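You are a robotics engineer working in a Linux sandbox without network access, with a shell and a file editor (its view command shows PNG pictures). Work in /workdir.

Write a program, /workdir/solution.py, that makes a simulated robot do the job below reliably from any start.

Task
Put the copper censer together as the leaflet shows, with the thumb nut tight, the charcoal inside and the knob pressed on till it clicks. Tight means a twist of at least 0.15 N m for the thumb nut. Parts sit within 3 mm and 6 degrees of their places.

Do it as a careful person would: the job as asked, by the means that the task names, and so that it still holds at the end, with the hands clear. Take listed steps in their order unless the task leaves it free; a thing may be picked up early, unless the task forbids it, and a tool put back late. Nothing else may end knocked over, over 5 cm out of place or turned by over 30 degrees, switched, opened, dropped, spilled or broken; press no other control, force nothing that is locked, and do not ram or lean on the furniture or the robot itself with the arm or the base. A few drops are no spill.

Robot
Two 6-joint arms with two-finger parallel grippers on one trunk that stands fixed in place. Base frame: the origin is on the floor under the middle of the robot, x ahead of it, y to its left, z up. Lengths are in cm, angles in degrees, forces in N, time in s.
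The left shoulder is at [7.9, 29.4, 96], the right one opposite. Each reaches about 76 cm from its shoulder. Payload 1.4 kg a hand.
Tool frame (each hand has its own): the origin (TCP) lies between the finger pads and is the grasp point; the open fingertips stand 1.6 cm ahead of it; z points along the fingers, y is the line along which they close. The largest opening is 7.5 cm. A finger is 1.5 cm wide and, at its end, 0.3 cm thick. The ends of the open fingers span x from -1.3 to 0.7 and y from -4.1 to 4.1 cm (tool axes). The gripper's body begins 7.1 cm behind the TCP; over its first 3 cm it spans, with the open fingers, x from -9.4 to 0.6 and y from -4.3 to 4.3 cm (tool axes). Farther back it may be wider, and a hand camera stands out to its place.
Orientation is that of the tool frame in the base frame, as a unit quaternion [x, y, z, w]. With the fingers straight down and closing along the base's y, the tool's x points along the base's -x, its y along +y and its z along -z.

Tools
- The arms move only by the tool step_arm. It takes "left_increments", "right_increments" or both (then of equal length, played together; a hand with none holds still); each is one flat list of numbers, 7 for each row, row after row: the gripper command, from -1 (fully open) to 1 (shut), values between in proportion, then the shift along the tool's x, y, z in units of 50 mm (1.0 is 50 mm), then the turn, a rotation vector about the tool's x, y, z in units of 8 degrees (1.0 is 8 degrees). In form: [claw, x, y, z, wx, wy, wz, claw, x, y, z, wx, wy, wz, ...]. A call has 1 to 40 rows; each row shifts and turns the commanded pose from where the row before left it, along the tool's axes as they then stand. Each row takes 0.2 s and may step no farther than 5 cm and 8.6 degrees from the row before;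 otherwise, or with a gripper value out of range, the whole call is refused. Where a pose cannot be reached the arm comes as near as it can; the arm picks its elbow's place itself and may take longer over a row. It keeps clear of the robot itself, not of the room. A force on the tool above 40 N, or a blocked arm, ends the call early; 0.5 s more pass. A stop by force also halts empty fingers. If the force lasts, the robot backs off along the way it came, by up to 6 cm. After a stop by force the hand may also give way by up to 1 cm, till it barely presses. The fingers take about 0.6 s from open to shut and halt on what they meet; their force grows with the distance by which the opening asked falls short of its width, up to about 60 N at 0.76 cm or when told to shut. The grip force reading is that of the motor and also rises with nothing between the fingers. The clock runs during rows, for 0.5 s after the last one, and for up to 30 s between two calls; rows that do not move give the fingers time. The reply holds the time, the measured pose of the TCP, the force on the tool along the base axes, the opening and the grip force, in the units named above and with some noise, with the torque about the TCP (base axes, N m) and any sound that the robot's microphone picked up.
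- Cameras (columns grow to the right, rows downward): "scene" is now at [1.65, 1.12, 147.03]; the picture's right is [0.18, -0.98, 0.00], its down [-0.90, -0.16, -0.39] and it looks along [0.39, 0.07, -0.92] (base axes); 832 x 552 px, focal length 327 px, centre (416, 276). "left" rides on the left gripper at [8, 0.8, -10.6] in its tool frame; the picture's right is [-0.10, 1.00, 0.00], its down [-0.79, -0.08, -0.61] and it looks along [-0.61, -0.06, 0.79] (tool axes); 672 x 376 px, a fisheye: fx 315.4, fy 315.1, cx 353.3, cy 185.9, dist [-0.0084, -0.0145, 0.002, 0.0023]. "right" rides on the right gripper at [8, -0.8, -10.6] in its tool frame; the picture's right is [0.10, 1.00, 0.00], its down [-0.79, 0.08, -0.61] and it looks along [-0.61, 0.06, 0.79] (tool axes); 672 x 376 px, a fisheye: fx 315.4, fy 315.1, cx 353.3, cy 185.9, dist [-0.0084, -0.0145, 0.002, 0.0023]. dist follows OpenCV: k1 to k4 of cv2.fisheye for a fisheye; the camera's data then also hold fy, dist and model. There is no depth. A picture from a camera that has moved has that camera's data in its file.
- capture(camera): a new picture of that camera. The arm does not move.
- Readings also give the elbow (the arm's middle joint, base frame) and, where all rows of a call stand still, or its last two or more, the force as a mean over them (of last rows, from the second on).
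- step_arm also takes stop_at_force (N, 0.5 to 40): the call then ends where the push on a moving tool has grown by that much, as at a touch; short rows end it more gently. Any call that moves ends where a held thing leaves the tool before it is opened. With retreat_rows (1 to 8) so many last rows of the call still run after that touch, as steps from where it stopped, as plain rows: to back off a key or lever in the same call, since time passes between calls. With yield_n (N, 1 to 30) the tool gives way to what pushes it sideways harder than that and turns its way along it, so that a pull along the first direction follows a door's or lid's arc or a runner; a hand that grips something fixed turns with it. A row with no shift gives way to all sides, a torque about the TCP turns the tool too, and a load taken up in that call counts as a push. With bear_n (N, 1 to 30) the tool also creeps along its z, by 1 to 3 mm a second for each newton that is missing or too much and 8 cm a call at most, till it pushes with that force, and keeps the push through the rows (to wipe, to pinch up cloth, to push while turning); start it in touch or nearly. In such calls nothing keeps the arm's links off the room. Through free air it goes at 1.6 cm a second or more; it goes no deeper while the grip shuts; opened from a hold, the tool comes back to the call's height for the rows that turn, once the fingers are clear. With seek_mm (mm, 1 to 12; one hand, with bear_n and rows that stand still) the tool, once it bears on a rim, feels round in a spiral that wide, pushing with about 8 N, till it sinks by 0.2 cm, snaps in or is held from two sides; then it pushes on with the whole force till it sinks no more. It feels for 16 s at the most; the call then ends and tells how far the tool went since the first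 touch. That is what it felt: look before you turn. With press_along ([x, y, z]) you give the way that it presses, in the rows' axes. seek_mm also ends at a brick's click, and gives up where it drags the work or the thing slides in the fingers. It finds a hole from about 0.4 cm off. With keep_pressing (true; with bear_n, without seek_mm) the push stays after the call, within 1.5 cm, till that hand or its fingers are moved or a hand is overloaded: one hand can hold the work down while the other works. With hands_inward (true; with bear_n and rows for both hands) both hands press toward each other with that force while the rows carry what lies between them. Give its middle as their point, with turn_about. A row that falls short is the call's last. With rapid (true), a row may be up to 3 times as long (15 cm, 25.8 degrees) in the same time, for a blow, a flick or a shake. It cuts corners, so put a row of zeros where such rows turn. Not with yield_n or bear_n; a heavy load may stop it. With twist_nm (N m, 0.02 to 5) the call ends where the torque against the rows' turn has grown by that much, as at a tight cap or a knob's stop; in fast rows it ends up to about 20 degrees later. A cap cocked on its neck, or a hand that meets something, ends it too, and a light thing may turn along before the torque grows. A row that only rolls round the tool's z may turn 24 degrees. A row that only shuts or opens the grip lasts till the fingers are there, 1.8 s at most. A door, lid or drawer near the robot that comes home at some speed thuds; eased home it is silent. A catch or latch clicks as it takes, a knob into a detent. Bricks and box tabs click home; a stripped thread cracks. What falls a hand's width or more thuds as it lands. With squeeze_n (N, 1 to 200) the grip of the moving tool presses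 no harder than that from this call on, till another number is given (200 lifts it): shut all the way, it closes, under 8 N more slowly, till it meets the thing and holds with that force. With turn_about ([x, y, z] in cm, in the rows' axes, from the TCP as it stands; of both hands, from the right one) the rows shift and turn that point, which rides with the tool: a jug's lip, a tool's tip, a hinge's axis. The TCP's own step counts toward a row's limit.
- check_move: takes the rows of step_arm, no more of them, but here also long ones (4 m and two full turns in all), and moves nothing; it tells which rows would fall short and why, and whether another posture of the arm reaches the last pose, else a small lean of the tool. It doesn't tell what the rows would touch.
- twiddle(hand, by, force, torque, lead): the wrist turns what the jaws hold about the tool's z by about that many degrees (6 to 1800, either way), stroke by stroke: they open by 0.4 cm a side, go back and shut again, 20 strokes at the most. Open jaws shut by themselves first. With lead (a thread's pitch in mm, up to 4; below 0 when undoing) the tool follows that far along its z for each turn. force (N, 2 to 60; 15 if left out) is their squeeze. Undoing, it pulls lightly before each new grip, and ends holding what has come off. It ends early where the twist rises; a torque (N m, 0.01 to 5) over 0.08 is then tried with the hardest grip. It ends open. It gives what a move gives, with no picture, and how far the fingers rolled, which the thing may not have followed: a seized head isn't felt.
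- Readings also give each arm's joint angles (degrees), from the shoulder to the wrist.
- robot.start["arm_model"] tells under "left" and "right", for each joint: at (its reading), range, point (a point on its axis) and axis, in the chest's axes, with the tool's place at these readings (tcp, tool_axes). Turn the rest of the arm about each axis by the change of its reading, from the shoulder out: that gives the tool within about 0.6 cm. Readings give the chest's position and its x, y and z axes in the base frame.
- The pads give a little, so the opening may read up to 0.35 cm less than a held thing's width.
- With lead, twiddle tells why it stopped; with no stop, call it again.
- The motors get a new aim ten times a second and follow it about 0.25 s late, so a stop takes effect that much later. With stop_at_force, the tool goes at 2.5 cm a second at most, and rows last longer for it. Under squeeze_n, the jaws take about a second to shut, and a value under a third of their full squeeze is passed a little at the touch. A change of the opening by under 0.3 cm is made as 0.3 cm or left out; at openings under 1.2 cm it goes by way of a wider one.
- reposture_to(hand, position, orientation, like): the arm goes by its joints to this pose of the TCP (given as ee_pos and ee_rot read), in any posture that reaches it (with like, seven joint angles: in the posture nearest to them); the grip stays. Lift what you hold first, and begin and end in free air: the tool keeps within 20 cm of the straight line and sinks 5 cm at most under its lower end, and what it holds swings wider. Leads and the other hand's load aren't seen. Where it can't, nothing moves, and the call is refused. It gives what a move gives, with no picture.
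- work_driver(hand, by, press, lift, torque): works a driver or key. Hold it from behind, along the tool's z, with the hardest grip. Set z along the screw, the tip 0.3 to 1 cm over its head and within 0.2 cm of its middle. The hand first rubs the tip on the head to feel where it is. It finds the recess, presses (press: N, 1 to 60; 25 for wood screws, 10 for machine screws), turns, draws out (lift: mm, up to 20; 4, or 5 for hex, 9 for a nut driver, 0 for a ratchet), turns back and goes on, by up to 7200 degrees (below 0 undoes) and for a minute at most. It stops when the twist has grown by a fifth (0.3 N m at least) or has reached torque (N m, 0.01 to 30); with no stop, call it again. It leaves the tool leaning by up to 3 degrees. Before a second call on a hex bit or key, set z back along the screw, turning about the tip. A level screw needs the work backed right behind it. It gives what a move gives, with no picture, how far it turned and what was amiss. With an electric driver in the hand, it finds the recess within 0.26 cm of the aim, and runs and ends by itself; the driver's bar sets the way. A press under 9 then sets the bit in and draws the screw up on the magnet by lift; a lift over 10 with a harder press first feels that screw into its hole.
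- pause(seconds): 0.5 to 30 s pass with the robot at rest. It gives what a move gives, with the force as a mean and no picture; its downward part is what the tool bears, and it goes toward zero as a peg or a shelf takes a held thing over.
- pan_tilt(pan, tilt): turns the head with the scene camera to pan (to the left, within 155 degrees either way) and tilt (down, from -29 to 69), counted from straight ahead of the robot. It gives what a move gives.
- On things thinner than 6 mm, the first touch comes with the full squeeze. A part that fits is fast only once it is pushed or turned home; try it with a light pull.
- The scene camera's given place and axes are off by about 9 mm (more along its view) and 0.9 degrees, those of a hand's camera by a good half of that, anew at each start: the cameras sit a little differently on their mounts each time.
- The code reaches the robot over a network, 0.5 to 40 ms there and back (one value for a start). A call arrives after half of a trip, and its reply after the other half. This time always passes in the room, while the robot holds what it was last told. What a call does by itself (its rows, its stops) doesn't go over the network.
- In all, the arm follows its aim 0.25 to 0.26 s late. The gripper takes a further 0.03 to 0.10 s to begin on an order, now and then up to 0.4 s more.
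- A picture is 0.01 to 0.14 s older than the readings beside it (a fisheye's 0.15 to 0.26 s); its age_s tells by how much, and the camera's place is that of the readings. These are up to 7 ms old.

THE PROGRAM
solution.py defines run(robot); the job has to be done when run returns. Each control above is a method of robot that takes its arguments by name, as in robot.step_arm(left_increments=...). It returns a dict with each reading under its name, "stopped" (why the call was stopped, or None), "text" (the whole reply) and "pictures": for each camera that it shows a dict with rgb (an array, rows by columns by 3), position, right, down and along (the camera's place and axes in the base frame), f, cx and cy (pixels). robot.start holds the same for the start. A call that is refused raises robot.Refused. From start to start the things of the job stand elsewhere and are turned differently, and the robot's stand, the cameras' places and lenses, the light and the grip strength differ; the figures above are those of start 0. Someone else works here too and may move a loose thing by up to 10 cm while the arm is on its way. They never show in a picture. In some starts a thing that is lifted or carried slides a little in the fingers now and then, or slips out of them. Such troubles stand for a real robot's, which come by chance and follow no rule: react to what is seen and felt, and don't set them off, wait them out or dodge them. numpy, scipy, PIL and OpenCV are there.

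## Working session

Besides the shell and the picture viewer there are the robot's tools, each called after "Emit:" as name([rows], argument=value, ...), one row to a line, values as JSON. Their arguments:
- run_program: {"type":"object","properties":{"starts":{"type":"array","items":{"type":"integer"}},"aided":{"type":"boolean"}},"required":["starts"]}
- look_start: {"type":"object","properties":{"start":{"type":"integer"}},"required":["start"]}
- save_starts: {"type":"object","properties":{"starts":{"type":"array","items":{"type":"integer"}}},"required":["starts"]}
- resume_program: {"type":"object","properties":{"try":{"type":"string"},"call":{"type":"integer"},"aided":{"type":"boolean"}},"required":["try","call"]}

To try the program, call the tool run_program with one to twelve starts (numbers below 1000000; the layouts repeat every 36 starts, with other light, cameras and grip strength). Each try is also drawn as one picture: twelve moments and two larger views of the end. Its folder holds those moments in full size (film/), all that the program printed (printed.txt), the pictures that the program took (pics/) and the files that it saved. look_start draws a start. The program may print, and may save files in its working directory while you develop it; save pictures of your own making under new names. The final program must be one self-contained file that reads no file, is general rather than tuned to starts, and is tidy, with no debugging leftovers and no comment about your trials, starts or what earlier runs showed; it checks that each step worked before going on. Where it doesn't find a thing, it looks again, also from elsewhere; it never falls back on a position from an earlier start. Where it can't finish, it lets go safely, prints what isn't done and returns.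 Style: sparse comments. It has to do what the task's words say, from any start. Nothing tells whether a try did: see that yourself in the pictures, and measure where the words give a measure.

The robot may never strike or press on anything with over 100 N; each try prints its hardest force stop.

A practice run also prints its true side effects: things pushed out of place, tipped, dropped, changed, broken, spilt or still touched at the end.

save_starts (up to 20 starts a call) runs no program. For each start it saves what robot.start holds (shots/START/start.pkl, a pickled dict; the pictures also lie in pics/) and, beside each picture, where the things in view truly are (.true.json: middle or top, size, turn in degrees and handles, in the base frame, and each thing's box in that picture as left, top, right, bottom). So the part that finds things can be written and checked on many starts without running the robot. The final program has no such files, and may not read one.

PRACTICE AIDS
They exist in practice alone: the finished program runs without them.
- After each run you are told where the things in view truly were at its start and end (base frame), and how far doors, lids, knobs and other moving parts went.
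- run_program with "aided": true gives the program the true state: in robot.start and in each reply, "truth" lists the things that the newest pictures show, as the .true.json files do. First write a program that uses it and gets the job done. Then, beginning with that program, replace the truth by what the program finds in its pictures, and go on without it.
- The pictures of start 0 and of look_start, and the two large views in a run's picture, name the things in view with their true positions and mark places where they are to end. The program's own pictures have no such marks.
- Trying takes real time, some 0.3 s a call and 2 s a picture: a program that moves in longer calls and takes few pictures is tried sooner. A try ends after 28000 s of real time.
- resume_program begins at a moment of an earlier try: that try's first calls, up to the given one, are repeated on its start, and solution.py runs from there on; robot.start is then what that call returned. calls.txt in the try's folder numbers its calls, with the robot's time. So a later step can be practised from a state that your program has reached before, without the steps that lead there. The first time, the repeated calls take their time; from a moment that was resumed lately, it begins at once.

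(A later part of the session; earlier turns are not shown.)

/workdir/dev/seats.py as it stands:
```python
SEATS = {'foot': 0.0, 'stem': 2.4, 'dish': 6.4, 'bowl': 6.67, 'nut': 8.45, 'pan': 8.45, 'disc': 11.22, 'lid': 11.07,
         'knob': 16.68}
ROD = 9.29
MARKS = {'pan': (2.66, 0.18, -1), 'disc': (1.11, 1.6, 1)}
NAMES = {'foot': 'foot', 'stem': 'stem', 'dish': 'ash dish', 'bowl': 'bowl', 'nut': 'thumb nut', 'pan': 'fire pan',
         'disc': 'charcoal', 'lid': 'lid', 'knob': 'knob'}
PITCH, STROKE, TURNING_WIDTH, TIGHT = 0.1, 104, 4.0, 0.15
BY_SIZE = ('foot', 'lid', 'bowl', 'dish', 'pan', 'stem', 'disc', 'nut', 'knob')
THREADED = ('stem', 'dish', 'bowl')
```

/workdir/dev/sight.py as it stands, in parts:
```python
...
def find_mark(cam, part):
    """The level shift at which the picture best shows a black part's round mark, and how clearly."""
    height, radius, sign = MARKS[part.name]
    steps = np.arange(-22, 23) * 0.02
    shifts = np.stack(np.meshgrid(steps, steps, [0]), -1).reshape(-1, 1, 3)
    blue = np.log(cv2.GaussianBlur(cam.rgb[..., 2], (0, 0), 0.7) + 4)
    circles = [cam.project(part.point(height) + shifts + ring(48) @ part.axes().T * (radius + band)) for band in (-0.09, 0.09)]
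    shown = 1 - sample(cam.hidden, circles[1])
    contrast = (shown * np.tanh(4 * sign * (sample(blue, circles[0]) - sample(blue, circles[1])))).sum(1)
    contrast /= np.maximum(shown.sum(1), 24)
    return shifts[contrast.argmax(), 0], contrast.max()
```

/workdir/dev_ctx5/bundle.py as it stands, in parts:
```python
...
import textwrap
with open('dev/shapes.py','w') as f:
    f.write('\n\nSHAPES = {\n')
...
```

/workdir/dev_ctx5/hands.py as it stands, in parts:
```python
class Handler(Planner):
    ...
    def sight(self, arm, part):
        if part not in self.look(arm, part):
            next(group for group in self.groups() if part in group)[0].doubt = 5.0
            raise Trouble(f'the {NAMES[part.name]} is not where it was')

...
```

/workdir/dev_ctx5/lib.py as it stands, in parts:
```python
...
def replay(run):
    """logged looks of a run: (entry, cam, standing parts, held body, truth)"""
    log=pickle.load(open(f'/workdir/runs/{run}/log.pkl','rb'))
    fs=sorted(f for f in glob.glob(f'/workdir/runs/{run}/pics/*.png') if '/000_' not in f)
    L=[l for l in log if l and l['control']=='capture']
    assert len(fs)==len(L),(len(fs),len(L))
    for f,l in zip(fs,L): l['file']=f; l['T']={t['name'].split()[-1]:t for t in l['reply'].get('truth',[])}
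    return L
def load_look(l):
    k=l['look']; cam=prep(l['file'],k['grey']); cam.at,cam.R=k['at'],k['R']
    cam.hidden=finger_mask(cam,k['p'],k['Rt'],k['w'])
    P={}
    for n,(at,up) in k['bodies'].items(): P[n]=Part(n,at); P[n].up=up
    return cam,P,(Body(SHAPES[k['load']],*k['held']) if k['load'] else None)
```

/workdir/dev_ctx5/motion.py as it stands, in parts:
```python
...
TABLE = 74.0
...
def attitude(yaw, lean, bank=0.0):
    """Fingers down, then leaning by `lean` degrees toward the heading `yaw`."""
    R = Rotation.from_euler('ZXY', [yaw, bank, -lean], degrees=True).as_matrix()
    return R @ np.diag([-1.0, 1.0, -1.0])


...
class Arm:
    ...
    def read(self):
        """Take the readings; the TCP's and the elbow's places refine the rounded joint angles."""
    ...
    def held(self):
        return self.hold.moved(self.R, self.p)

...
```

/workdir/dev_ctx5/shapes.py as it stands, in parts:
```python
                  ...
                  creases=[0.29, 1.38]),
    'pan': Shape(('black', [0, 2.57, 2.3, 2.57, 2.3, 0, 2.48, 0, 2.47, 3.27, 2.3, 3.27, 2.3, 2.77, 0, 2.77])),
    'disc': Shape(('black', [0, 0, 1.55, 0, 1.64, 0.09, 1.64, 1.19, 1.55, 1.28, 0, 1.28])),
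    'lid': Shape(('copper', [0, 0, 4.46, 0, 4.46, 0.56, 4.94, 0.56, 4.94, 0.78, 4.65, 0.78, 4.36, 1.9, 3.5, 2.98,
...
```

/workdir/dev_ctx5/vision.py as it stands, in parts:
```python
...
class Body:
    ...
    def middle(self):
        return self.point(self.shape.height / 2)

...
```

```bash
cd /workdir && cat dev/vision.py dev/lib.py ov.sh seg.sh dev/looks.py dev/t3.py dev/plantest.py
```

```text
class Camera:
    """A picture with the place of the camera that took it."""

    def __init__(self, shot):
        self.rgb = np.asarray(shot['rgb'], np.float32)
        self.size = np.array(self.rgb.shape[1::-1])
        self.at = np.array(shot['position'], float)
        self.R = Rotation.from_matrix(np.array([shot['right'], shot['down'], shot['along']]).T).as_matrix()
        self.f = np.array([shot['f'], shot.get('fy', shot['f'])])
        self.centre = np.array([shot['cx'], shot['cy']])
        self.dist = np.array(shot['dist']) if shot.get('model') == 'fisheye' else None

    def bend(self, angle):
        return angle * (1 + sum(k * angle ** (2 * i + 2) for i, k in enumerate(self.dist)))

    def project(self, points):
        c = (points - self.at) @ self.R
        if self.dist is None:
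            return c[..., :2] / np.maximum(c[..., 2:], 1e-3) * self.f + self.centre
        r = np.maximum(np.hypot(c[..., :1], c[..., 1:2]), 1e-9)
        return c[..., :2] / r * self.bend(np.minimum(np.arctan2(r, c[..., 2:]), 1.5)) * self.f + self.centre

    def rays(self, pixels):
        m = (pixels - self.centre) / self.f
        if self.dist is None:
            return unit(np.concatenate([m, np.ones_like(m[..., :1])], -1)) @ self.R.T
        r = np.maximum(np.linalg.norm(m, axis=-1, keepdims=True), 1e-9)
        angle = r.copy()
        for _ in range(6):
            angle += r - self.bend(angle)
        return np.concatenate([m / r * np.sin(angle), np.cos(angle)], -1) @ self.R.T

    def sees(self, pixels, margin=3):
        inside = np.all((pixels >= margin) & (pixels < self.size - margin), -1)
        if self.dist is not None:
            inside &= np.linalg.norm((pixels - self.centre) / self.f, axis=-1) < 1.03
        return inside


def sample(image, pixels):
    pixels = pixels.astype(np.float32)
    return cv2.remap(image, pixels[..., 0], pixels[..., 1], cv2.INTER_LINEAR, borderMode=cv2.BORDER_REPLICATE)


class Shape:
    """A solid of revolution. Each piece is a material with its profile (r, z), run with the solid on the left."""

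    def __init__(self, *pieces, creases=(), solid=True):
        a, b, stuff, joined = [], [], [], []
        for material, profile in pieces:
            profile = np.array(profile, float).reshape(-1, 2)
            a += list(profile[:-1])
            b += list(profile[1:])
            stuff += [material] * (len(profile) - 1)
            joined += [True] * (len(profile) - 2) + [False]
        self.solid, self.creases = solid, np.array(creases, float).reshape(-1, 2)
        self.a, self.b, self.stuff = np.array(a), np.array(b), np.array(stuff)
        self.run = unit(self.b - self.a)
        self.normal = np.c_[self.run[:, 1], -self.run[:, 0]]
        self.radius, self.height = np.maximum(self.a, self.b).max(0)
        self.corners = [i for i in np.flatnonzero(joined) if self.run[i] @ self.normal[i + 1] > 0]

    def hit(self, eye, rays):
        """Distance along each ray to the surface and the piece of the profile that it meets; in the shape's frame."""
        d = rays[:, None, :]
        nr, nz = self.normal.T
        c = (self.normal * self.a).sum(1)
        g0, g1 = c - nz * eye[2], -nz * d[..., 2]
        A = nr ** 2 * (d[..., 0] ** 2 + d[..., 1] ** 2) - g1 ** 2
        B = nr ** 2 * (d[..., 0] * eye[0] + d[..., 1] * eye[1]) - g0 * g1
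        C = nr ** 2 * (eye[0] ** 2 + eye[1] ** 2) - g0 ** 2
        square = np.where(np.abs(nr) < 1e-6, 0, B * B - A * C)
        root = np.sqrt(np.maximum(square, 0))
        best = np.full(A.shape, np.inf)
        for sign in (-1, 1):
            t = (-B + sign * root) / np.where(np.abs(A) < 1e-12, 1e-12, A)
            r = np.hypot(eye[0] + t * d[..., 0], eye[1] + t * d[..., 1]) - self.a[:, 0]
            z = eye[2] + t * d[..., 2] - self.a[:, 1]
            along = r * self.run[:, 0] + z * self.run[:, 1]
            on = (square >= 0) & (t > 0) & (np.abs(r * nr + z * nz) < 1e-4)
            on &= (along >= 0) & (along <= np.linalg.norm(self.b - self.a, axis=1))
            best = np.where(on, np.minimum(best, t), best)
        return best.min(1), best.argmin(1)

    def edges(self, eye, gap):
        """Points where an edge may show, with tangent, outward way, piece of the profile and whether it is a crease."""
        rho, phi0 = max(np.hypot(eye[0], eye[1]), 1e-6), np.arctan2(eye[1], eye[0])
        nr, nz = self.normal.T
        level = nr * self.a[:, 0] - nz * (eye[2] - self.a[:, 1])
        out = []

        def add(r, z, phi, n, circle, i, crease):
            c, s, o = np.cos(phi + phi0), np.sin(phi + phi0), np.ones_like(phi)
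            tangent = [-s, c, 0 * o] if circle else [self.run[i, 0] * c, self.run[i, 0] * s, self.run[i, 1] * o]
            out.append(np.c_[r * c, r * s, z * o, *tangent, n[0] * c, n[0] * s, n[1] * o, i * o, crease * o])

        def around(r):
            n = max(12, int(2 * np.pi * r / gap))
            return (np.arange(n) + 0.5) * 2 * np.pi / n

        for i in self.corners:
            phi = around(self.b[i, 0])
            phi = phi[(nr[i] * rho * np.cos(phi) > level[i]) != (nr[i + 1] * rho * np.cos(phi) > level[i + 1])]
            add(*self.b[i], phi, self.normal[i] + self.normal[i + 1], True, i, False)
        for i in np.flatnonzero((nr > 0.05) & (np.abs(level) < nr * rho)):
            n = int(np.linalg.norm(self.b[i] - self.a[i]) / gap + 0.5)
            r, z = (self.a[i] + (np.arange(n)[:, None] + 0.5) / max(n, 1) * (self.b[i] - self.a[i])).T
            for sign in (-1, 1):
                add(r, z, np.full(n, sign * np.arccos(level[i] / (nr[i] * rho))), self.normal[i], False, i, False)
        for r, z in self.creases:
            add(r, z, around(max(r, 0.6)), (-1, 0), True, np.linalg.norm(self.b - (r, z), axis=1).argmin(), True)
        out = np.vstack(out)
        return out[:, :3], out[:, 3:6], out[:, 6:9], out[:, 9].astype(int), out[:, 10] > 0


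class Body:
    """A shape standing at `at` (the middle of its underside), with its axis along `up`."""

    def __init__(self, shape, at, up=UP):
        self.shape, self.at, self.up = shape, np.array(at, float), unit(np.array(up, float))

    def axes(self):
        x = unit(np.cross([0.0, 1.0, 0.0] if abs(self.up[1]) < 0.9 else UP, self.up))
        return np.c_[x, np.cross(self.up, x), self.up]

    def point(self, height):
        return self.at + height * self.up

    def middle(self):
        return self.point(self.shape.height / 2)

    def top(self):
        return self.at[2] + self.shape.height

    def moved(self, R, shift):
        return Body(self.shape, R @ self.at + shift, R @ self.up)

    def hit(self, eye, rays):
        R = self.axes()
        return self.shape.hit((eye - self.at) @ R, rays @ R)

    def overlaps(self, other, eye):
        ways = [body.middle() - eye for body in (self, other)]
        sizes = [np.hypot(body.shape.radius, body.shape.height / 2) for body in (self, other)]
        spread = sum(np.arcsin(min(size / np.linalg.norm(way), 1)) for size, way in zip(sizes, ways))
        return unit(ways[0]) @ unit(ways[1]) > np.cos(spread)

    def outline(self, cam, others=(), gap=2.5):
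        """Visible edge points: in space, in the picture, their outward normals there, materials, and creases."""
        R = self.axes()
        pixel = np.linalg.norm(self.middle() - cam.at) / cam.f[0]
        X, tangent, way, piece, crease = self.shape.edges((cam.at - self.at) @ R, gap * pixel)
        X, tangent, way = X @ R.T + self.at, tangent @ R.T, way @ R.T
        far = np.linalg.norm(X - cam.at, axis=1)
        out = unit(np.cross(tangent, X - cam.at))
        out *= np.where((out * way).sum(1) < 0, -1, 1)[:, None]
        keep = self.hit(cam.at, unit(X - cam.at + out * 0.004 * ~crease[:, None]))[0] > far - 0.12
        behind, what = self.hit(cam.at, unit(X + 1.5 * pixel * out - cam.at))
        stuff = self.shape.stuff[piece]
        keep &= crease | np.isinf(behind) | (self.shape.stuff[what] != stuff)
        for other in filter(lambda other: self.overlaps(other, cam.at), others):
            for step in (-2, 2):
                behind, what = other.hit(cam.at, unit(X + step * pixel * out - cam.at))
                keep &= behind > far
                if step > 0:
                    keep &= crease | np.isinf(behind) | (other.shape.stuff[what] != stuff)
        uv = cam.project(X)
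        along = unit(cam.project(X + 0.01 * tangent) - uv + 1e-12)
        normal = np.c_[along[:, 1], -along[:, 0]]
        normal *= np.sign(((cam.project(X + 0.01 * out) - uv) * normal).sum(1))[:, None]
        keep &= cam.sees(uv)
        return X[keep], uv[keep], normal[keep], stuff[keep], crease[keep]
import os, sys, json, glob, pickle
from PIL import Image
for _f in ('motion','vision','shapes','sight','fingers','survey','seats','bench','plan'):
    if os.path.exists(f'/workdir/dev/{_f}.py'): exec(compile(open(f'/workdir/dev/{_f}.py').read(), _f+'.py', 'exec'))
np.set_printoptions(precision=2, suppress=True, linewidth=170)
def shot(f):
    s=json.load(open(f[:-4]+'.json')); s['rgb']=np.array(Image.open(f).convert('RGB')); return s
def truth_of(st):
    th={}
    for c in ['scene','left','right']:
        for t in json.load(open(f'/workdir/shots/{st%36}/pics/000_{c}.true.json'))['things']: th[t['name'].split()[-1]]=t
    return {k:np.r_[t['centre'][:2],74.] for k,t in th.items() if k!='leaflet'}
def zoom(cam,bodies,size=330,pad=8,rot=True,gamma=.7,pts=None,box=None):
    O=[b.outline(cam,[o for o in bodies if o is not b]) for b in bodies]
    uv=np.vstack([o[1] for o in O]+[np.zeros((0,2))])
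    if box is None:
        if not len(uv): return np.zeros((size,size,3),np.uint8)
        c=(uv.min(0)+uv.max(0))/2; h=(uv.max(0)-uv.min(0)).max()/2+pad
    else: c,h=np.array(box[:2]),box[2]
    s=size/2/h*(-1 if rot and cam.dist is not None else 1)
    M=np.array([[s,0,size/2-s*c[0]],[0,s,size/2-s*c[1]]])
    im=(255*(np.clip(cv2.warpAffine(cam.rgb,M,(size,size),flags=cv2.INTER_CUBIC),0,255)/255)**gamma).astype(np.uint8)
    for P,col in ((uv,(0,255,255)),(pts,(255,0,0))):
        if P is not None:
            for p in P@M[:,:2].T+M[:,2]: cv2.circle(im,tuple(int(v*16) for v in p),14,col,-1,cv2.LINE_AA,4)
    return im
def sheet(ims,cols,out='/workdir/pics/m1.png'):
    ims=list(ims)
    while len(ims)%cols: ims.append(np.zeros_like(ims[0]))
    Image.fromarray(np.vstack([np.hstack(ims[i:i+cols]) for i in range(0,len(ims),cols)])).save(out)
def label(im,t): cv2.putText(im,t,(3,13),0,.45,(255,255,0),1,cv2.LINE_AA); return im
def shots(run):
    log=pickle.load(open(f'/workdir/runs/{run}/log.pkl','rb'))
    fs=sorted(f for f in glob.glob(f'/workdir/runs/{run}/pics/*.png') if '/000_' not in f)
    L=[l for l in log if isinstance(l,dict) and l['control']=='capture']
    assert len(fs)==len(L),(len(fs),len(L))
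    for f,l in zip(fs,L):
        l['file']=f; l['cam']=l['args']['camera']
        l['T']={t['name'].split()[-1]:np.r_[t['centre'][:2],t['foot_top_z'][0]] for t in l['reply'].get('truth',[]) if t['name']!='leaflet'}
    return L
CAL=[f'008_start{i}' for i in (3,7,10,17,25,31)]
def prep(f,grey=None):
    cam=Camera(shot(f)); cam.grey=table_colour(cam) if grey is None else grey
    cam.looks=materials(cam,cam.grey); cam.hidden=np.zeros(cam.rgb.shape[:2],np.float32); return cam
def trust(offset, weight, reach): return weight / (1 + (offset / (0.22 * reach)) ** 2) ** 2
def camfit(cam,B,sched=(8,6,4,3,2,2)):
    '''true camera pose from bodies at their true places'''
    for reach in sched:
        H=np.diag([1/9]*3+[1/.1**2]*3); g=np.zeros(6); n=0;ss=0
        for b in B:
            X,nr,off,w,_=match(cam,b,[o for o in B if o is not b],reach)
            if len(X)<5: continue
            G=pull(cam,X,nr); J=-np.c_[G,np.cross(X-cam.at,G)]; w=trust(off,w,reach)
            H+=J.T@(J*w[:,None]); g+=J.T@(w*off); n+=w.sum(); ss+=(w*off**2).sum()
        d=np.linalg.solve(H,g); cam.at=cam.at+d[:3]; cam.R=turn(d[3:])@cam.R
    return n,(ss/max(n,1))**.5,np.sqrt(np.diag(np.linalg.inv(H)))*.5
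def camstart(cam,B):
    P=[];U=[];W=[]
    for b in B:
        m=b.point(b.shape.height/2); far=np.linalg.norm(m-cam.at)
        if not cam.sees(cam.project(m),10): continue
        sc,nb=search(cam,b,.6+.1*far,scales=(.93,1,1.07))
        if sc>.5: P.append(m);U.append(cam.project(nb.point(b.shape.height/2)));W.append(sc)
    if not P: return 0
    from scipy.optimize import least_squares
    at,R=cam.at.copy(),cam.R.copy(); P=np.array(P);U=np.array(U)
    def f(x):
        cam.at=at+x[:3]; cam.R=turn(x[3:])@R
        return np.r_[(cam.project(P)-U).ravel()/2,x[:3]/1.0,x[3:]/.06]
    f(least_squares(f,np.zeros(6),loss='soft_l1').x); return len(P)
def dbg(*a): pass
def dbg_look(*a): pass
def replay(run):
    """logged looks of a run: (entry, cam, standing parts, held body, truth)"""
    log=pickle.load(open(f'/workdir/runs/{run}/log.pkl','rb'))
    fs=sorted(f for f in glob.glob(f'/workdir/runs/{run}/pics/*.png') if '/000_' not in f)
    L=[l for l in log if l and l['control']=='capture']
    assert len(fs)==len(L),(len(fs),len(L))
    for f,l in zip(fs,L): l['file']=f; l['T']={t['name'].split()[-1]:t for t in l['reply'].get('truth',[])}
    return L
def load_look(l):
    k=l['look']; cam=prep(l['file'],k['grey']); cam.at,cam.R=k['at'],k['R']
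    cam.hidden=finger_mask(cam,k['p'],k['Rt'],k['w'])
    P={}
    for n,(at,up) in k['bodies'].items(): P[n]=Part(n,at); P[n].up=up
    return cam,P,(Body(SHAPES[k['load']],*k['held']) if k['load'] else None)
#!/bin/bash
for d in runs/$1*; do echo "== $d"; grep -e STEP -e RETRY -e TROUBLE -e DONE -e SITS -e TIGHT -e '!' $d/dbg.txt | sed -e 's/np.float64//g' -e 's/ rel [0-9]* base.*//' | awk '/STEP/{s=s" "$1; next} {print}END{print "steps at" s}' | cut -c1-${2:-170}; done
#!/bin/bash
# seg.sh RUN from to [width]
awk -v a=$2 -v b=$3 '$1>=a && $1<=b' runs/$1/dbg.txt | grep -v -e ' nudge' -e ' dip ' -e ' search' -e '  at ' -e ' lift ' -e '   fit' -e 'still' -e CHECKP | sed -e 's/shift.*held/held/' -e 's/ shift \[.*//' -e 's/np.float64//g' -e 's/; the commanded pose.*//' | cut -c1-${4:-190}
import sys,glob
from PIL import Image, ImageDraw
run=sys.argv[1]; ns=sys.argv[2].split(','); crop=tuple(int(v) for v in sys.argv[3].split(',')) if len(sys.argv)>3 else None
cols=int(sys.argv[4]) if len(sys.argv)>4 else 2; sc=float(sys.argv[5]) if len(sys.argv)>5 else 1
ims=[]
for n in ns:
    im=Image.open(f'/workdir/runs/{run}/look{int(n):03d}.jpg')
    if crop: im=im.crop(crop)
    if sc!=1: im=im.resize((int(im.width*sc),int(im.height*sc)),Image.LANCZOS)
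    ImageDraw.Draw(im).text((3,3),n,fill=(255,255,0)); ims.append(im)
w,h=ims[0].size; W=Image.new('RGB',(w*min(cols,len(ims)),h*((len(ims)+cols-1)//cols)))
for k,i in enumerate(ims): W.paste(i,((k%cols)*w,(k//cols)*h))
W.save('/workdir/pics/m1.png')
exec(open('/workdir/dev/lib.py').read())
log=pickle.load(open(f'/workdir/runs/{sys.argv[1]}/log.pkl','rb'))
for i in range(int(sys.argv[2])-1,int(sys.argv[3])):
    l=log[i]; a=l['arms'][sys.argv[4]]; b=log[i+1]['arms'][sys.argv[4]]
    if l['control']!='capture': print(l['n'],len(list(l['args'].values())[0])//7 if l['control']=='step_arm' else 'p',a['q'].round(1),(b['aim']-a['q']).round(1),b['sag'][:5].round(1),'z',a['p'][2].round(2),'w',a['w'])
exec(open('/workdir/dev/lib.py').read())
import time
class FakeRobot:
    def __init__(s,st): s.start=pickle.load(open(f'shots/{st}/start.pkl','rb'))
def setup(st):
    B=Planner(FakeRobot(st)); T=truth_of(st)
    B.parts={n:Part(n,T[n]) for n in T}
    fr=min(p.at[0]-p.shape.radius for p in B.parts.values()); lf=None
    for c in ['scene','left','right']:
        for x in json.load(open(f'/workdir/shots/{st}/pics/000_{c}.true.json'))['things']:
            if x['name']=='leaflet': lf=x['centre']
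    leaf=(lf[0]-10.6,lf[1]-24,lf[1]+24) if lf else (max(max(p.at[0]+p.shape.radius for p in B.parts.values())+3,fr+28),-25,25)
    B.bounds=(fr-1,(min(p.at[1]-p.shape.radius for p in B.parts.values()),max(p.at[1]+p.shape.radius for p in B.parts.values())),leaf)
    return B,fr,lf
if __name__=='__main__':
  for st in [int(a) for a in sys.argv[1:]] or range(36):
    t=time.time(); B,fr,lf=setup(st)
    site=B.choose_site(); out=[f"{st} fr{fr:.0f}{'' if lf else '?'} {site[:2].round()} d{min(np.linalg.norm(site[:2]-a.base) for a in B.arms):.0f} c{B.clearing_moves(site)[0]:.0f}"]; foot=B.parts['foot']
    f=lambda r,at: f"{r.arm.name[0]}{r.lean}"+(f"/{r.yaw-r.arm.heading(at):.0f}" if abs(r.yaw-r.arm.heading(at))>1 else '')+(f"e{r.end_yaw-r.arm.heading(r.end):.0f}" if abs(r.end_yaw-r.arm.heading(r.end))>1 else '')
    try:
        for n in list(SEATS)[1:]:
            for _ in range(9):
                mv=B.clearing_moves(site)[1]
                if not mv: break
                p,r=mv[0]; out.append(f'[{p.name} {f(r,p.at)}]'); p.at=r.end
            p=B.parts[n]; s=''
            for _ in range(3):
                r=B.next_move(p,site,B.others(p))
                if not r: raise Trouble(n)
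                s+=f(r,p.at); p.at=r.end
                if r.end[2]>TABLE+1: break
                s+='>'
            out.append(f'{n} {s}'); p.fitted=True
    except Trouble as e: out.append('FAIL '+str(e))
    print(' '.join(out),f'{time.time()-t:.0f}s',flush=True)
```

```bash
cd /workdir && cat dev/t5.py dev/t6.py dev/t7.py; ls runs | tail -14; ./ov.sh 031 150 | grep -e == -e 'SITS pan' -e 'SITS disc' | cut -c1-150
```

```text
exec(open('/workdir/dev/lib.py').read())
ims=[]
for s,ns in ((114,(427,430,463)),(117,(401,)),(119,(565,568))):
  for l in replay(f'031_start{s}'):
    if l['n'] in ns:
        cam,P,held=load_look(l); b=P['disc']; c=cam.project(b.middle())
        ims.append(label(zoom(cam,[b],300,gamma=.7,box=(*c,70)),f"{s} {l['n']}"))
        cam.rgb=np.dstack([cam.looks['black']*255]*2+[cam.hidden*255])
        ims.append(zoom(cam,[b],300,gamma=1,box=(*c,70)))
sheet(ims,4)
exec(open('/workdir/dev/lib.py').read())
def find_circle(cam, centre, radius, sign):
    steps = np.arange(-22, 23) * 0.02
    shifts = np.stack(np.meshgrid(steps, steps, [0]), -1).reshape(-1, 1, 3)
    blue = np.log(cv2.GaussianBlur(cam.rgb[..., 2], (0, 0), 0.7) + 4)
    inner, outer = (sample(blue, cam.project(centre + shifts + ring(48) * (radius + band))) for band in (-0.09, 0.09))
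    contrast = np.tanh(4 * sign * (inner - outer)).mean(1)
    return shifts[contrast.argmax(), 0], contrast.max()
E=[]
for run in sorted(glob.glob('/workdir/runs/03[01]_start*')):
  ns={int(x.split()[0]):x.split()[2] for x in open(run+'/dbg.txt') if 'SITS pan' in x or 'SITS disc' in x}
  for l in replay(run.split('/')[-1]):
    if l['n'] in ns:
        n=ns[l['n']]
        cam,P,held=load_look(l); others=[p for m,p in P.items() if m!=n]
        if n not in l['T']: continue
        tr=np.subtract(l['T'][n]['centre'][:2],l['T']['bowl']['centre'][:2])
        g,share=fit_body(cam,P[n],others,(0.3,0.3,0.02),0.2)
        s,c=find_circle(cam,P[n].point(2.77 if n=='pan' else 1.25),*((0.18,-1) if n=='pan' else (1.6,1)))
        W=attitude(np.degrees(np.arctan2(*(P[n].at-cam.at)[1::-1])),0)[:2,:2]*[-1,1]
        print(run[-12:],l['n'],n,tr,'old',((g.at-P[n].at)[:2]-tr)@W,'new',(s[:2]-tr)@W,round(c,2))
exec(open('/workdir/dev/lib.py').read())
import time
class A: pass
for run,sel in (('031_start119',(153,156,159,177,237,273)),('031_start124',(575,593,597,600,614)),('031_start121',(364,373,376,386,396,409))):
  for l in replay(run):
    if l['n'] in sel:
        cam,P,held=load_look(l); k=l['look']; p,R=k['p'],k['Rt']; a=A(); a.hold=held.moved(R.T,-R.T@p)
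        b=A(); b.standing=lambda: list(P.values()); t=time.time(); out=[]
        dbg=lambda *x: out.append(x[1])
        Bench.check_hold(b,a,cam,p,R); h=a.hold.moved(R,p); n=k['load']; T=l['T']
        e=lambda h: (h.middle()-T[n]['centre'])-np.r_[(P['foot'].at[:2]-T['foot']['centre'][:2]) if 'foot' in T else [0,0],0]
        print(run[-3:],l['n'],n,out,e(held),'->',e(h),'tilt',np.degrees(np.arccos(h.up[2])).round(1),T[n]['tilt'],round(time.time()-t,2))
for s,ns in ((114,(427,430,447,463)),(117,(401,)),(119,(565,568))):
  for l in replay(f'031_start{s}'):
    if l['n'] in ns:
        cam,P,held=load_look(l); sc,sh=search(cam,[P['disc']],2.5); print(s,l['n'],round(sc,2),sh,fit_body(cam,P['disc'],[],.2,1)[1])
030_start111
030_start115
031_start110
031_start112
031_start113
031_start114
031_start117
031_start118
031_start119
031_start121
031_start122
031_start124
031_start128
031_start139
== runs/031_start110
397    SITS pan [ 0.01  0.   -0.  ] tilt 0.0 0.47 TRUE pan off [0.1 0. ] z 0.01 tilt 0
432    SITS disc [ 0.2  -0.03  0.  ] tilt 0.0 0.82 TRUE disc off [0.2 0.1] z -0.06 tilt 0
436    SITS disc [ 0.06  0.   -0.  ] tilt 0.0 0.93 TRUE disc off [0.2 0.1] z -0.06 tilt 0
== runs/031_start112
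426    SITS pan [-0.02  0.05 -0.01] tilt 0.0 0.62 TRUE pan off [ 0.  -0.1] z 0.01 tilt 0
459    SITS disc [-0.03  0.29  0.  ] tilt 0.0 0.79 TRUE disc off [ 0.  -0.1] z -0.06 tilt 0
462    SITS disc [-0.05 -0.05 -0.  ] tilt 0.0 0.82 TRUE disc off [ 0.  -0.1] z -0.06 tilt 0
== runs/031_start113
368    SITS pan [ 0.01 -0.01 -0.  ] tilt 0.0 0.54 TRUE pan off [0.  0.1] z 0.01 tilt 0
400    SITS disc [ 0.22 -0.13  0.  ] tilt 0.0 0.89 TRUE disc off [0.1 0. ] z -0.06 tilt 0
403    SITS disc [ 0.03 -0.04 -0.  ] tilt 0.0 0.89 TRUE disc off [0.1 0. ] z -0.06 tilt 0
== runs/031_start114
420    SITS pan [-0.04 -0.03 -0.01] tilt 0.0 0.58 TRUE pan off [0.1 0. ] z 0.01 tilt 0
527    SITS disc [ 0.15 -0.04  0.  ] tilt 0.0 0.86 TRUE disc off [ 0.  -0.1] z -0.06 tilt 0
== runs/031_start117
391    SITS pan [-0.06  0.03 -0.  ] tilt 0.1 0.57 TRUE pan off [0. 0.] z 0.01 tilt 0
442    SITS disc [-0.07 -0.08 -0.  ] tilt 0.0 0.73 TRUE disc off [-0.1  0.2] z -0.06 tilt 0
== runs/031_start118
425    SITS pan [-0.05 -0.01 -0.02] tilt 0.1 0.6 TRUE pan off [0. 0.] z 0.01 tilt 0
469    SITS disc [ 0.03 -0.01  0.  ] tilt 0.0 1.0 TRUE disc off [-0.1  0. ] z -0.06 tilt 0
== runs/031_start119
531    SITS pan [-0.03 -0.02 -0.01] tilt 0.0 0.53 TRUE pan off [-0.1  0. ] z 0.01 tilt 0
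634    SITS disc [0. 0. 0.] tilt 0.0 0.0 TRUE disc off [ 0.2 -0.1] z 2.54 tilt 1
637    SITS disc [0. 0. 0.] tilt 0.0 0.0 TRUE disc off [-2.6  0.7] z 3.44 tilt 16
== runs/031_start121
474    SITS pan [-0.14 -0.17 -0.  ] tilt 0.1 0.52 TRUE pan off [-0.2 -0.1] z 0.01 tilt 0
478    SITS pan [-0.13 -0.06 -0.01] tilt 0.1 0.54 TRUE pan off [-0.3 -0.1] z 0.01 tilt 0
579    SITS disc [-0.07 -0.09  0.  ] tilt 0.0 0.88 TRUE disc off [-0.1 -0.1] z -0.06 tilt 0
== runs/031_start122
432    SITS pan [ 0.01  0.01 -0.  ] tilt 0.1 0.55 TRUE pan off [0.1 0. ] z 0.01 tilt 0
490    SITS disc [ 0.05 -0.09 -0.  ] tilt 0.0 0.6 TRUE disc off [-0.1 -0.2] z -0.06 tilt 0
== runs/031_start124
418    SITS pan [-0.04 -0.04 -0.  ] tilt 0.0 0.53 TRUE pan off [0. 0.] z 0.01 tilt 0
452    SITS disc [ 0.15 -0.05  0.  ] tilt 0.0 0.91 TRUE disc off [0.1 0.1] z -0.06 tilt 0
== runs/031_start128
463    SITS pan [-0.04 -0.01 -0.01] tilt 0.0 0.57 TRUE pan off [0.  0.1] z 0.01 tilt 0
521    SITS disc [-0.06  0.09  0.  ] tilt 0.0 0.9 TRUE disc off [-0.1 -0.2] z -0.06 tilt 0
== runs/031_start139
508    SITS pan [-0.01  0.02  0.  ] tilt 0.0 0.39 TRUE pan off [0.1 0.1] z 0.01 tilt 0
571    SITS disc [ 0.02 -0.14  0.  ] tilt 0.0 0.94 TRUE disc off [-0.1 -0.1] z -0.06 tilt 0
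```

```bash
cd /workdir && cp -r dev dev_ctx6 && python3 - <<'E'
import re
def sub(f,a,b,n=1):
    s=open(f).read(); assert s.count(a)>=1,(f,a); open(f,'w').write(s.replace(a,b) if n==0 else s.replace(a,b,n))
sub('dev/vision.py','creases=(), solid=True):','creases=(), solid=True, mark=None):')
sub('dev/vision.py',"self.solid, self.creases = solid, np.array(creases, float).reshape(-1, 2)","self.solid, self.mark, self.creases = solid, mark, np.array(creases, float).reshape(-1, 2)")
sub('dev/shapes.py',"2.3, 2.77, 0, 2.77])),","2.3, 2.77, 0, 2.77]),\n                 mark=(2.66, 0.18, -1)),")
sub('dev/shapes.py',"1.55, 1.28, 0, 1.28])),","1.55, 1.28, 0, 1.28]), mark=(1.11, 1.6, 1)),")
sub('dev/seats.py',"MARKS = {'pan': (2.66, 0.18, -1), 'disc': (1.11, 1.6, 1)}\n","")
sub('dev/sight.py',"MARKS[part.name]","part.shape.mark")
E
cat > dev/t8.py <<'E'
exec(open('/workdir/dev/lib.py').read())
E={'pan':[],'disc':[]}
for run in sorted(glob.glob('/workdir/runs/031_start*')):
  for l in replay(run.split('/')[-1]):
    k=l.get('look')
    if k and k['load'] in E and k['load'] in l['T'] and 'bowl' in l['T'] and 'bowl' in k['seen']:
        n=k['load']; cam,P,held=load_look(l)
        if np.linalg.norm((held.at-P['bowl'].at)[:2])>1 or held.at[2]>TABLE+SEATS[n]+2: continue
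        s,c=find_mark(cam,held)
        tr=np.subtract(l['T'][n]['centre'][:2],l['T']['bowl']['centre'][:2])
        W=attitude(np.degrees(np.arctan2(*(held.at-cam.at)[1::-1])),0)[:2,:2]*[-1,1]
        e0=((held.middle()-P['bowl'].at)[:2]-tr)@W; e1=e0+s[:2]@W; ez=held.middle()[2]-l['T'][n]['centre'][2]
        E[n].append(np.r_[e0,e1,ez,c,np.degrees(np.arccos(held.up[2])),l['T'][n]['tilt']]); print(run[-3:],l['n'],n,E[n][-1])
for n,v in E.items(): v=np.array(v); print(n,len(v),v.mean(0),v.std(0))
E
python3 dev/t8.py | awk 'NR%4==0 || /^(pan|disc)/'
```

```text
112 414 pan [-0.09  0.01 -0.08 -0.    0.06  1.    0.76  1.  ]
113 355 pan [-0.12 -0.09 -0.08  0.01 -0.02  1.    1.67  1.  ]
114 356 pan [-0.06 -0.08 -0.09 -0.04  0.08  1.    0.09  1.  ]
114 380 pan [ 0.07 -0.13  0.05 -0.07 -0.14  1.    0.22  1.  ]
114 397 pan [ 0.07 -0.05  0.15 -0.   -0.18  1.    0.36  3.  ]
114 492 disc [-0.23 -0.07 -0.4  -0.04  0.01  0.34  1.29  1.  ]
114 516 disc [-0.08 -0.05 -0.08 -0.05  0.02  0.67  0.36  2.  ]
117 428 disc [ 0.1  -0.05 -0.08 -0.01 -0.1   0.43  0.37  1.  ]
118 378 pan [-0.14 -0.05 -0.02 -0.04 -0.05  1.    4.97  1.  ]
118 397 pan [ 0.04  0.02  0.11  0.03 -0.09  1.    2.71  4.  ]
118 418 pan [ 0.11  0.07  0.04  0.01 -0.11  1.    5.2   4.  ]
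118 462 disc [ 0.04 -0.03  0.01 -0.04  0.01  0.69  0.99  1.  ]
119 523 pan [ 0.04 -0.04  0.08  0.   -0.08  1.    1.56  0.  ]
119 618 disc [ 0.03  0.02  0.13  0.02 -0.08  0.87  1.35  2.  ]
121 376 pan [-0.15 -0.01 -0.09 -0.05 -0.07  1.    1.79  1.  ]
121 396 pan [-0.08 -0.    0.15 -0.05 -0.18  1.    2.68  1.  ]
121 424 pan [ 0.05  0.03  0.29  0.01 -0.23  0.99  1.19  2.  ]
121 454 pan [ 0.04 -0.01  0.17  0.04 -0.13  1.    0.76  0.  ]
121 573 disc [ 0.03  0.05  0.11  0.03 -0.06  0.57  1.88  0.  ]
122 398 pan [ 0.09 -0.02  0.22 -0.06 -0.17  1.    0.96  1.  ]
122 417 pan [ 0.11  0.06  0.18  0.01 -0.14  1.    1.54  1.  ]
122 459 disc [ 0.05 -0.08  0.14  0.03 -0.1   0.5   1.57  1.  ]
122 483 disc [ 0.07  0.    0.13  0.06 -0.04  0.7   0.8   0.  ]
124 412 pan [-0.13 -0.03  0.06  0.02 -0.14  1.    1.81  1.  ]
128 404 pan [ 0.02  0.15  0.15  0.12 -0.14  1.    3.64  0.  ]
128 427 pan [-0.11  0.18  0.03  0.09 -0.02  1.    1.74  0.  ]
128 449 pan [-0.01  0.05 -0.01 -0.05  0.01  1.    1.3   2.  ]
128 494 disc [ 0.24 -0.04  0.48  0.03 -0.11  0.39  1.52  1.  ]
139 494 pan [ 0.05 -0.02  0.03 -0.05 -0.08  1.    0.21  1.  ]
pan 78 [-0.03 -0.01  0.05 -0.   -0.08  1.    1.88  1.31] [0.08 0.07 0.11 0.05 0.07 0.01 1.18 1.05]
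disc 41 [ 0.04 -0.01  0.07 -0.   -0.05  0.59  1.73  0.78] [0.11 0.06 0.27 0.06 0.1  0.15 2.43 0.68]
```

```bash
cd /workdir && grep -h -e '  !' -e RETRY runs/03*/dbg.txt runs/029*/dbg.txt | sed -e 's/^[0-9]* *//' -e 's/[0-9.]\+/N/g' | cut -c1-130 | sort | uniq -c | sort -rn; grep -h -A12 -e 'PICK knob' runs/031_start110/dbg.txt | head -0; ./seg.sh 031_start110 470 530 170 | tail -42
```

```text
     21 RETRY the left arm has no room to turn
     10 ! step_arm None {'heard': 'snap'}
      8 RETRY cannot find the charcoal
      6 RETRY there is no way to bring the thumb nut within reach
      6 RETRY the lid is not where it was
      6 RETRY the charcoal is not where it was
      5 RETRY cannot find the bowl
      4 ! step_arm stopped in row N (left hand): the held thing left the tool; the commanded pose is now the measured one {}
      3 RETRY the left arm has no clear way to [ N  N N]
      3 RETRY the fingers missed the thumb nut
      3 ! step_arm stopped in row N (right hand): the held thing left the tool; the commanded pose is now the measured one {}
      2 RETRY the stem is not where it was
      2 RETRY the foot is not where it was
      2 RETRY the bowl slipped out of the fingers
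      2 RETRY the ash dish slipped out of the fingers
      1 RETRY there is no way to bring the charcoal within reach
      1 RETRY the thumb nut slipped out of the fingers
      1 RETRY the thumb nut is not where it was
      1 RETRY the right arm has no room to turn
      1 RETRY the lid does not go on
      1 RETRY the foot slipped out of the fingers
      1 RETRY the fire pan is not where it was
      1 RETRY the fingers missed the charcoal
      1 RETRY the charcoal is not on the censer
      1 RETRY stopped in row N (right hand): the held thing left the tool; the commanded pose is now the measured one
      1 RETRY stopped in row N (left hand): the force on the tool passed its limit at N N (the readings are from after the stop); the comm
      1 ! step_arm stopped in row N (left hand): the force on the tool passed its limit at N N (the readings are from after the stop); the
      1 ! step_arm None {'heard': 'thud, thud, thud'}
471 LOOK right p [44.53 -8.03 94.95]
471    SITS lid [-0.01 -0.    0.01] tilt 0.4 0.82 TRUE lid off [0.1 0.1] z -0.01 tilt 0 rel 299 base yaw -69
471 STEP press the knob on 1056 64
471 PICK knob (14, 0, (27.096737833539386), (29.79421814769327), array([44.31, -8.05, 90.68])) right
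471 travel right [45.65  2.29 81.77] z 97.77029572627599 margin 1.9 23
474 LOOK right p [45.14  2.06 81.1 ]
477 LOOK right p [45.68  2.43 78.59]
480 LOOK right p [45.89  2.58 76.6 ]
480    miss [0.17 0.18 0.33]
482    miss [0.06 0.06 0.33]
483    width 2.32 moved [0.06 0.08 0.34]
486    hold 1.0 [-0.07  0.06 -0.14] [ 2.    0.07 -0.46]
486 LOOK right p [45.8   2.46 78.22] held knob at [45.94  2.56 75.75] up [-1.64  0.01] tilt 1.6/0 err [ 0.3   0.16 -0.  ] rel-foot est [ 1.43 10.69] err [-0.21  0.09]
486 travel right [44.45 -8.23 98.01] z 96.21637012837127 margin 0.1 20
489    hold 0.94 [ 0.02 -0.01 -0.04] [ 0.62  0.3  -0.13]
489 LOOK right p [44.57 -8.27 98.16] held knob at [44.6  -8.14 95.73] up [-0.23 -1.2 ] tilt 1.2/1 err [ 0.29 -0.16  0.08] rel-foot est [0.14 0.04] err [-0.16 -0.19]
493    hold 0.81 [-0.01  0.   -0.01] [ 1.03 -0.31 -0.2 ]
493 LOOK right p [44.54 -8.14 95.5 ] held knob at [44.56 -8.05 93.08] up [-0.74 -0.96] tilt 1.2/2 err [ 0.25 -0.07  0.03] rel-foot est [ 0.22 -0.03] err [-0.1  -0.25]
493    over [ 0.22 -0.03  0.04]
495    peck [0. 0.] -> [0.08 0.01] -0.73
497    press 10 [-0.11 -0.02 -1.03]
498   ! step_arm None {'heard': 'snap'}
498    press 16 [-0.08 -0.05 -1.2 ]
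502    hold 0.89 [-0.01  0.01 -0.02] [ 1.28 -0.27 -0.22]
502 LOOK right p [44.41 -8.07 93.13] held knob at [44.31 -8.03 90.74] up [ 1.15 -0.42] tilt 1.2/3 err [ 0.23 -0.04  0.09] rel-foot est [ 0.01 -0.01] err [-0.06 -0.22]
502    MISS [ 0.01 -0.01 -0.8 ] TRUE knob off [0.  0.1] z -0.03 tilt 3 rel 87 base yaw -130
508 LOOK right p [44.34 -8.18 96.36]
508    SITS knob [ 0.04  0.02 -0.02] tilt 2.0 0.91 TRUE knob off [0.1 0.1] z -0.03 tilt 0 rel 26 base yaw -69
508 travel right [ 20. -50. 100.] z 98.35814912169452 margin 1.1 23
511 DONE 1124 70
```

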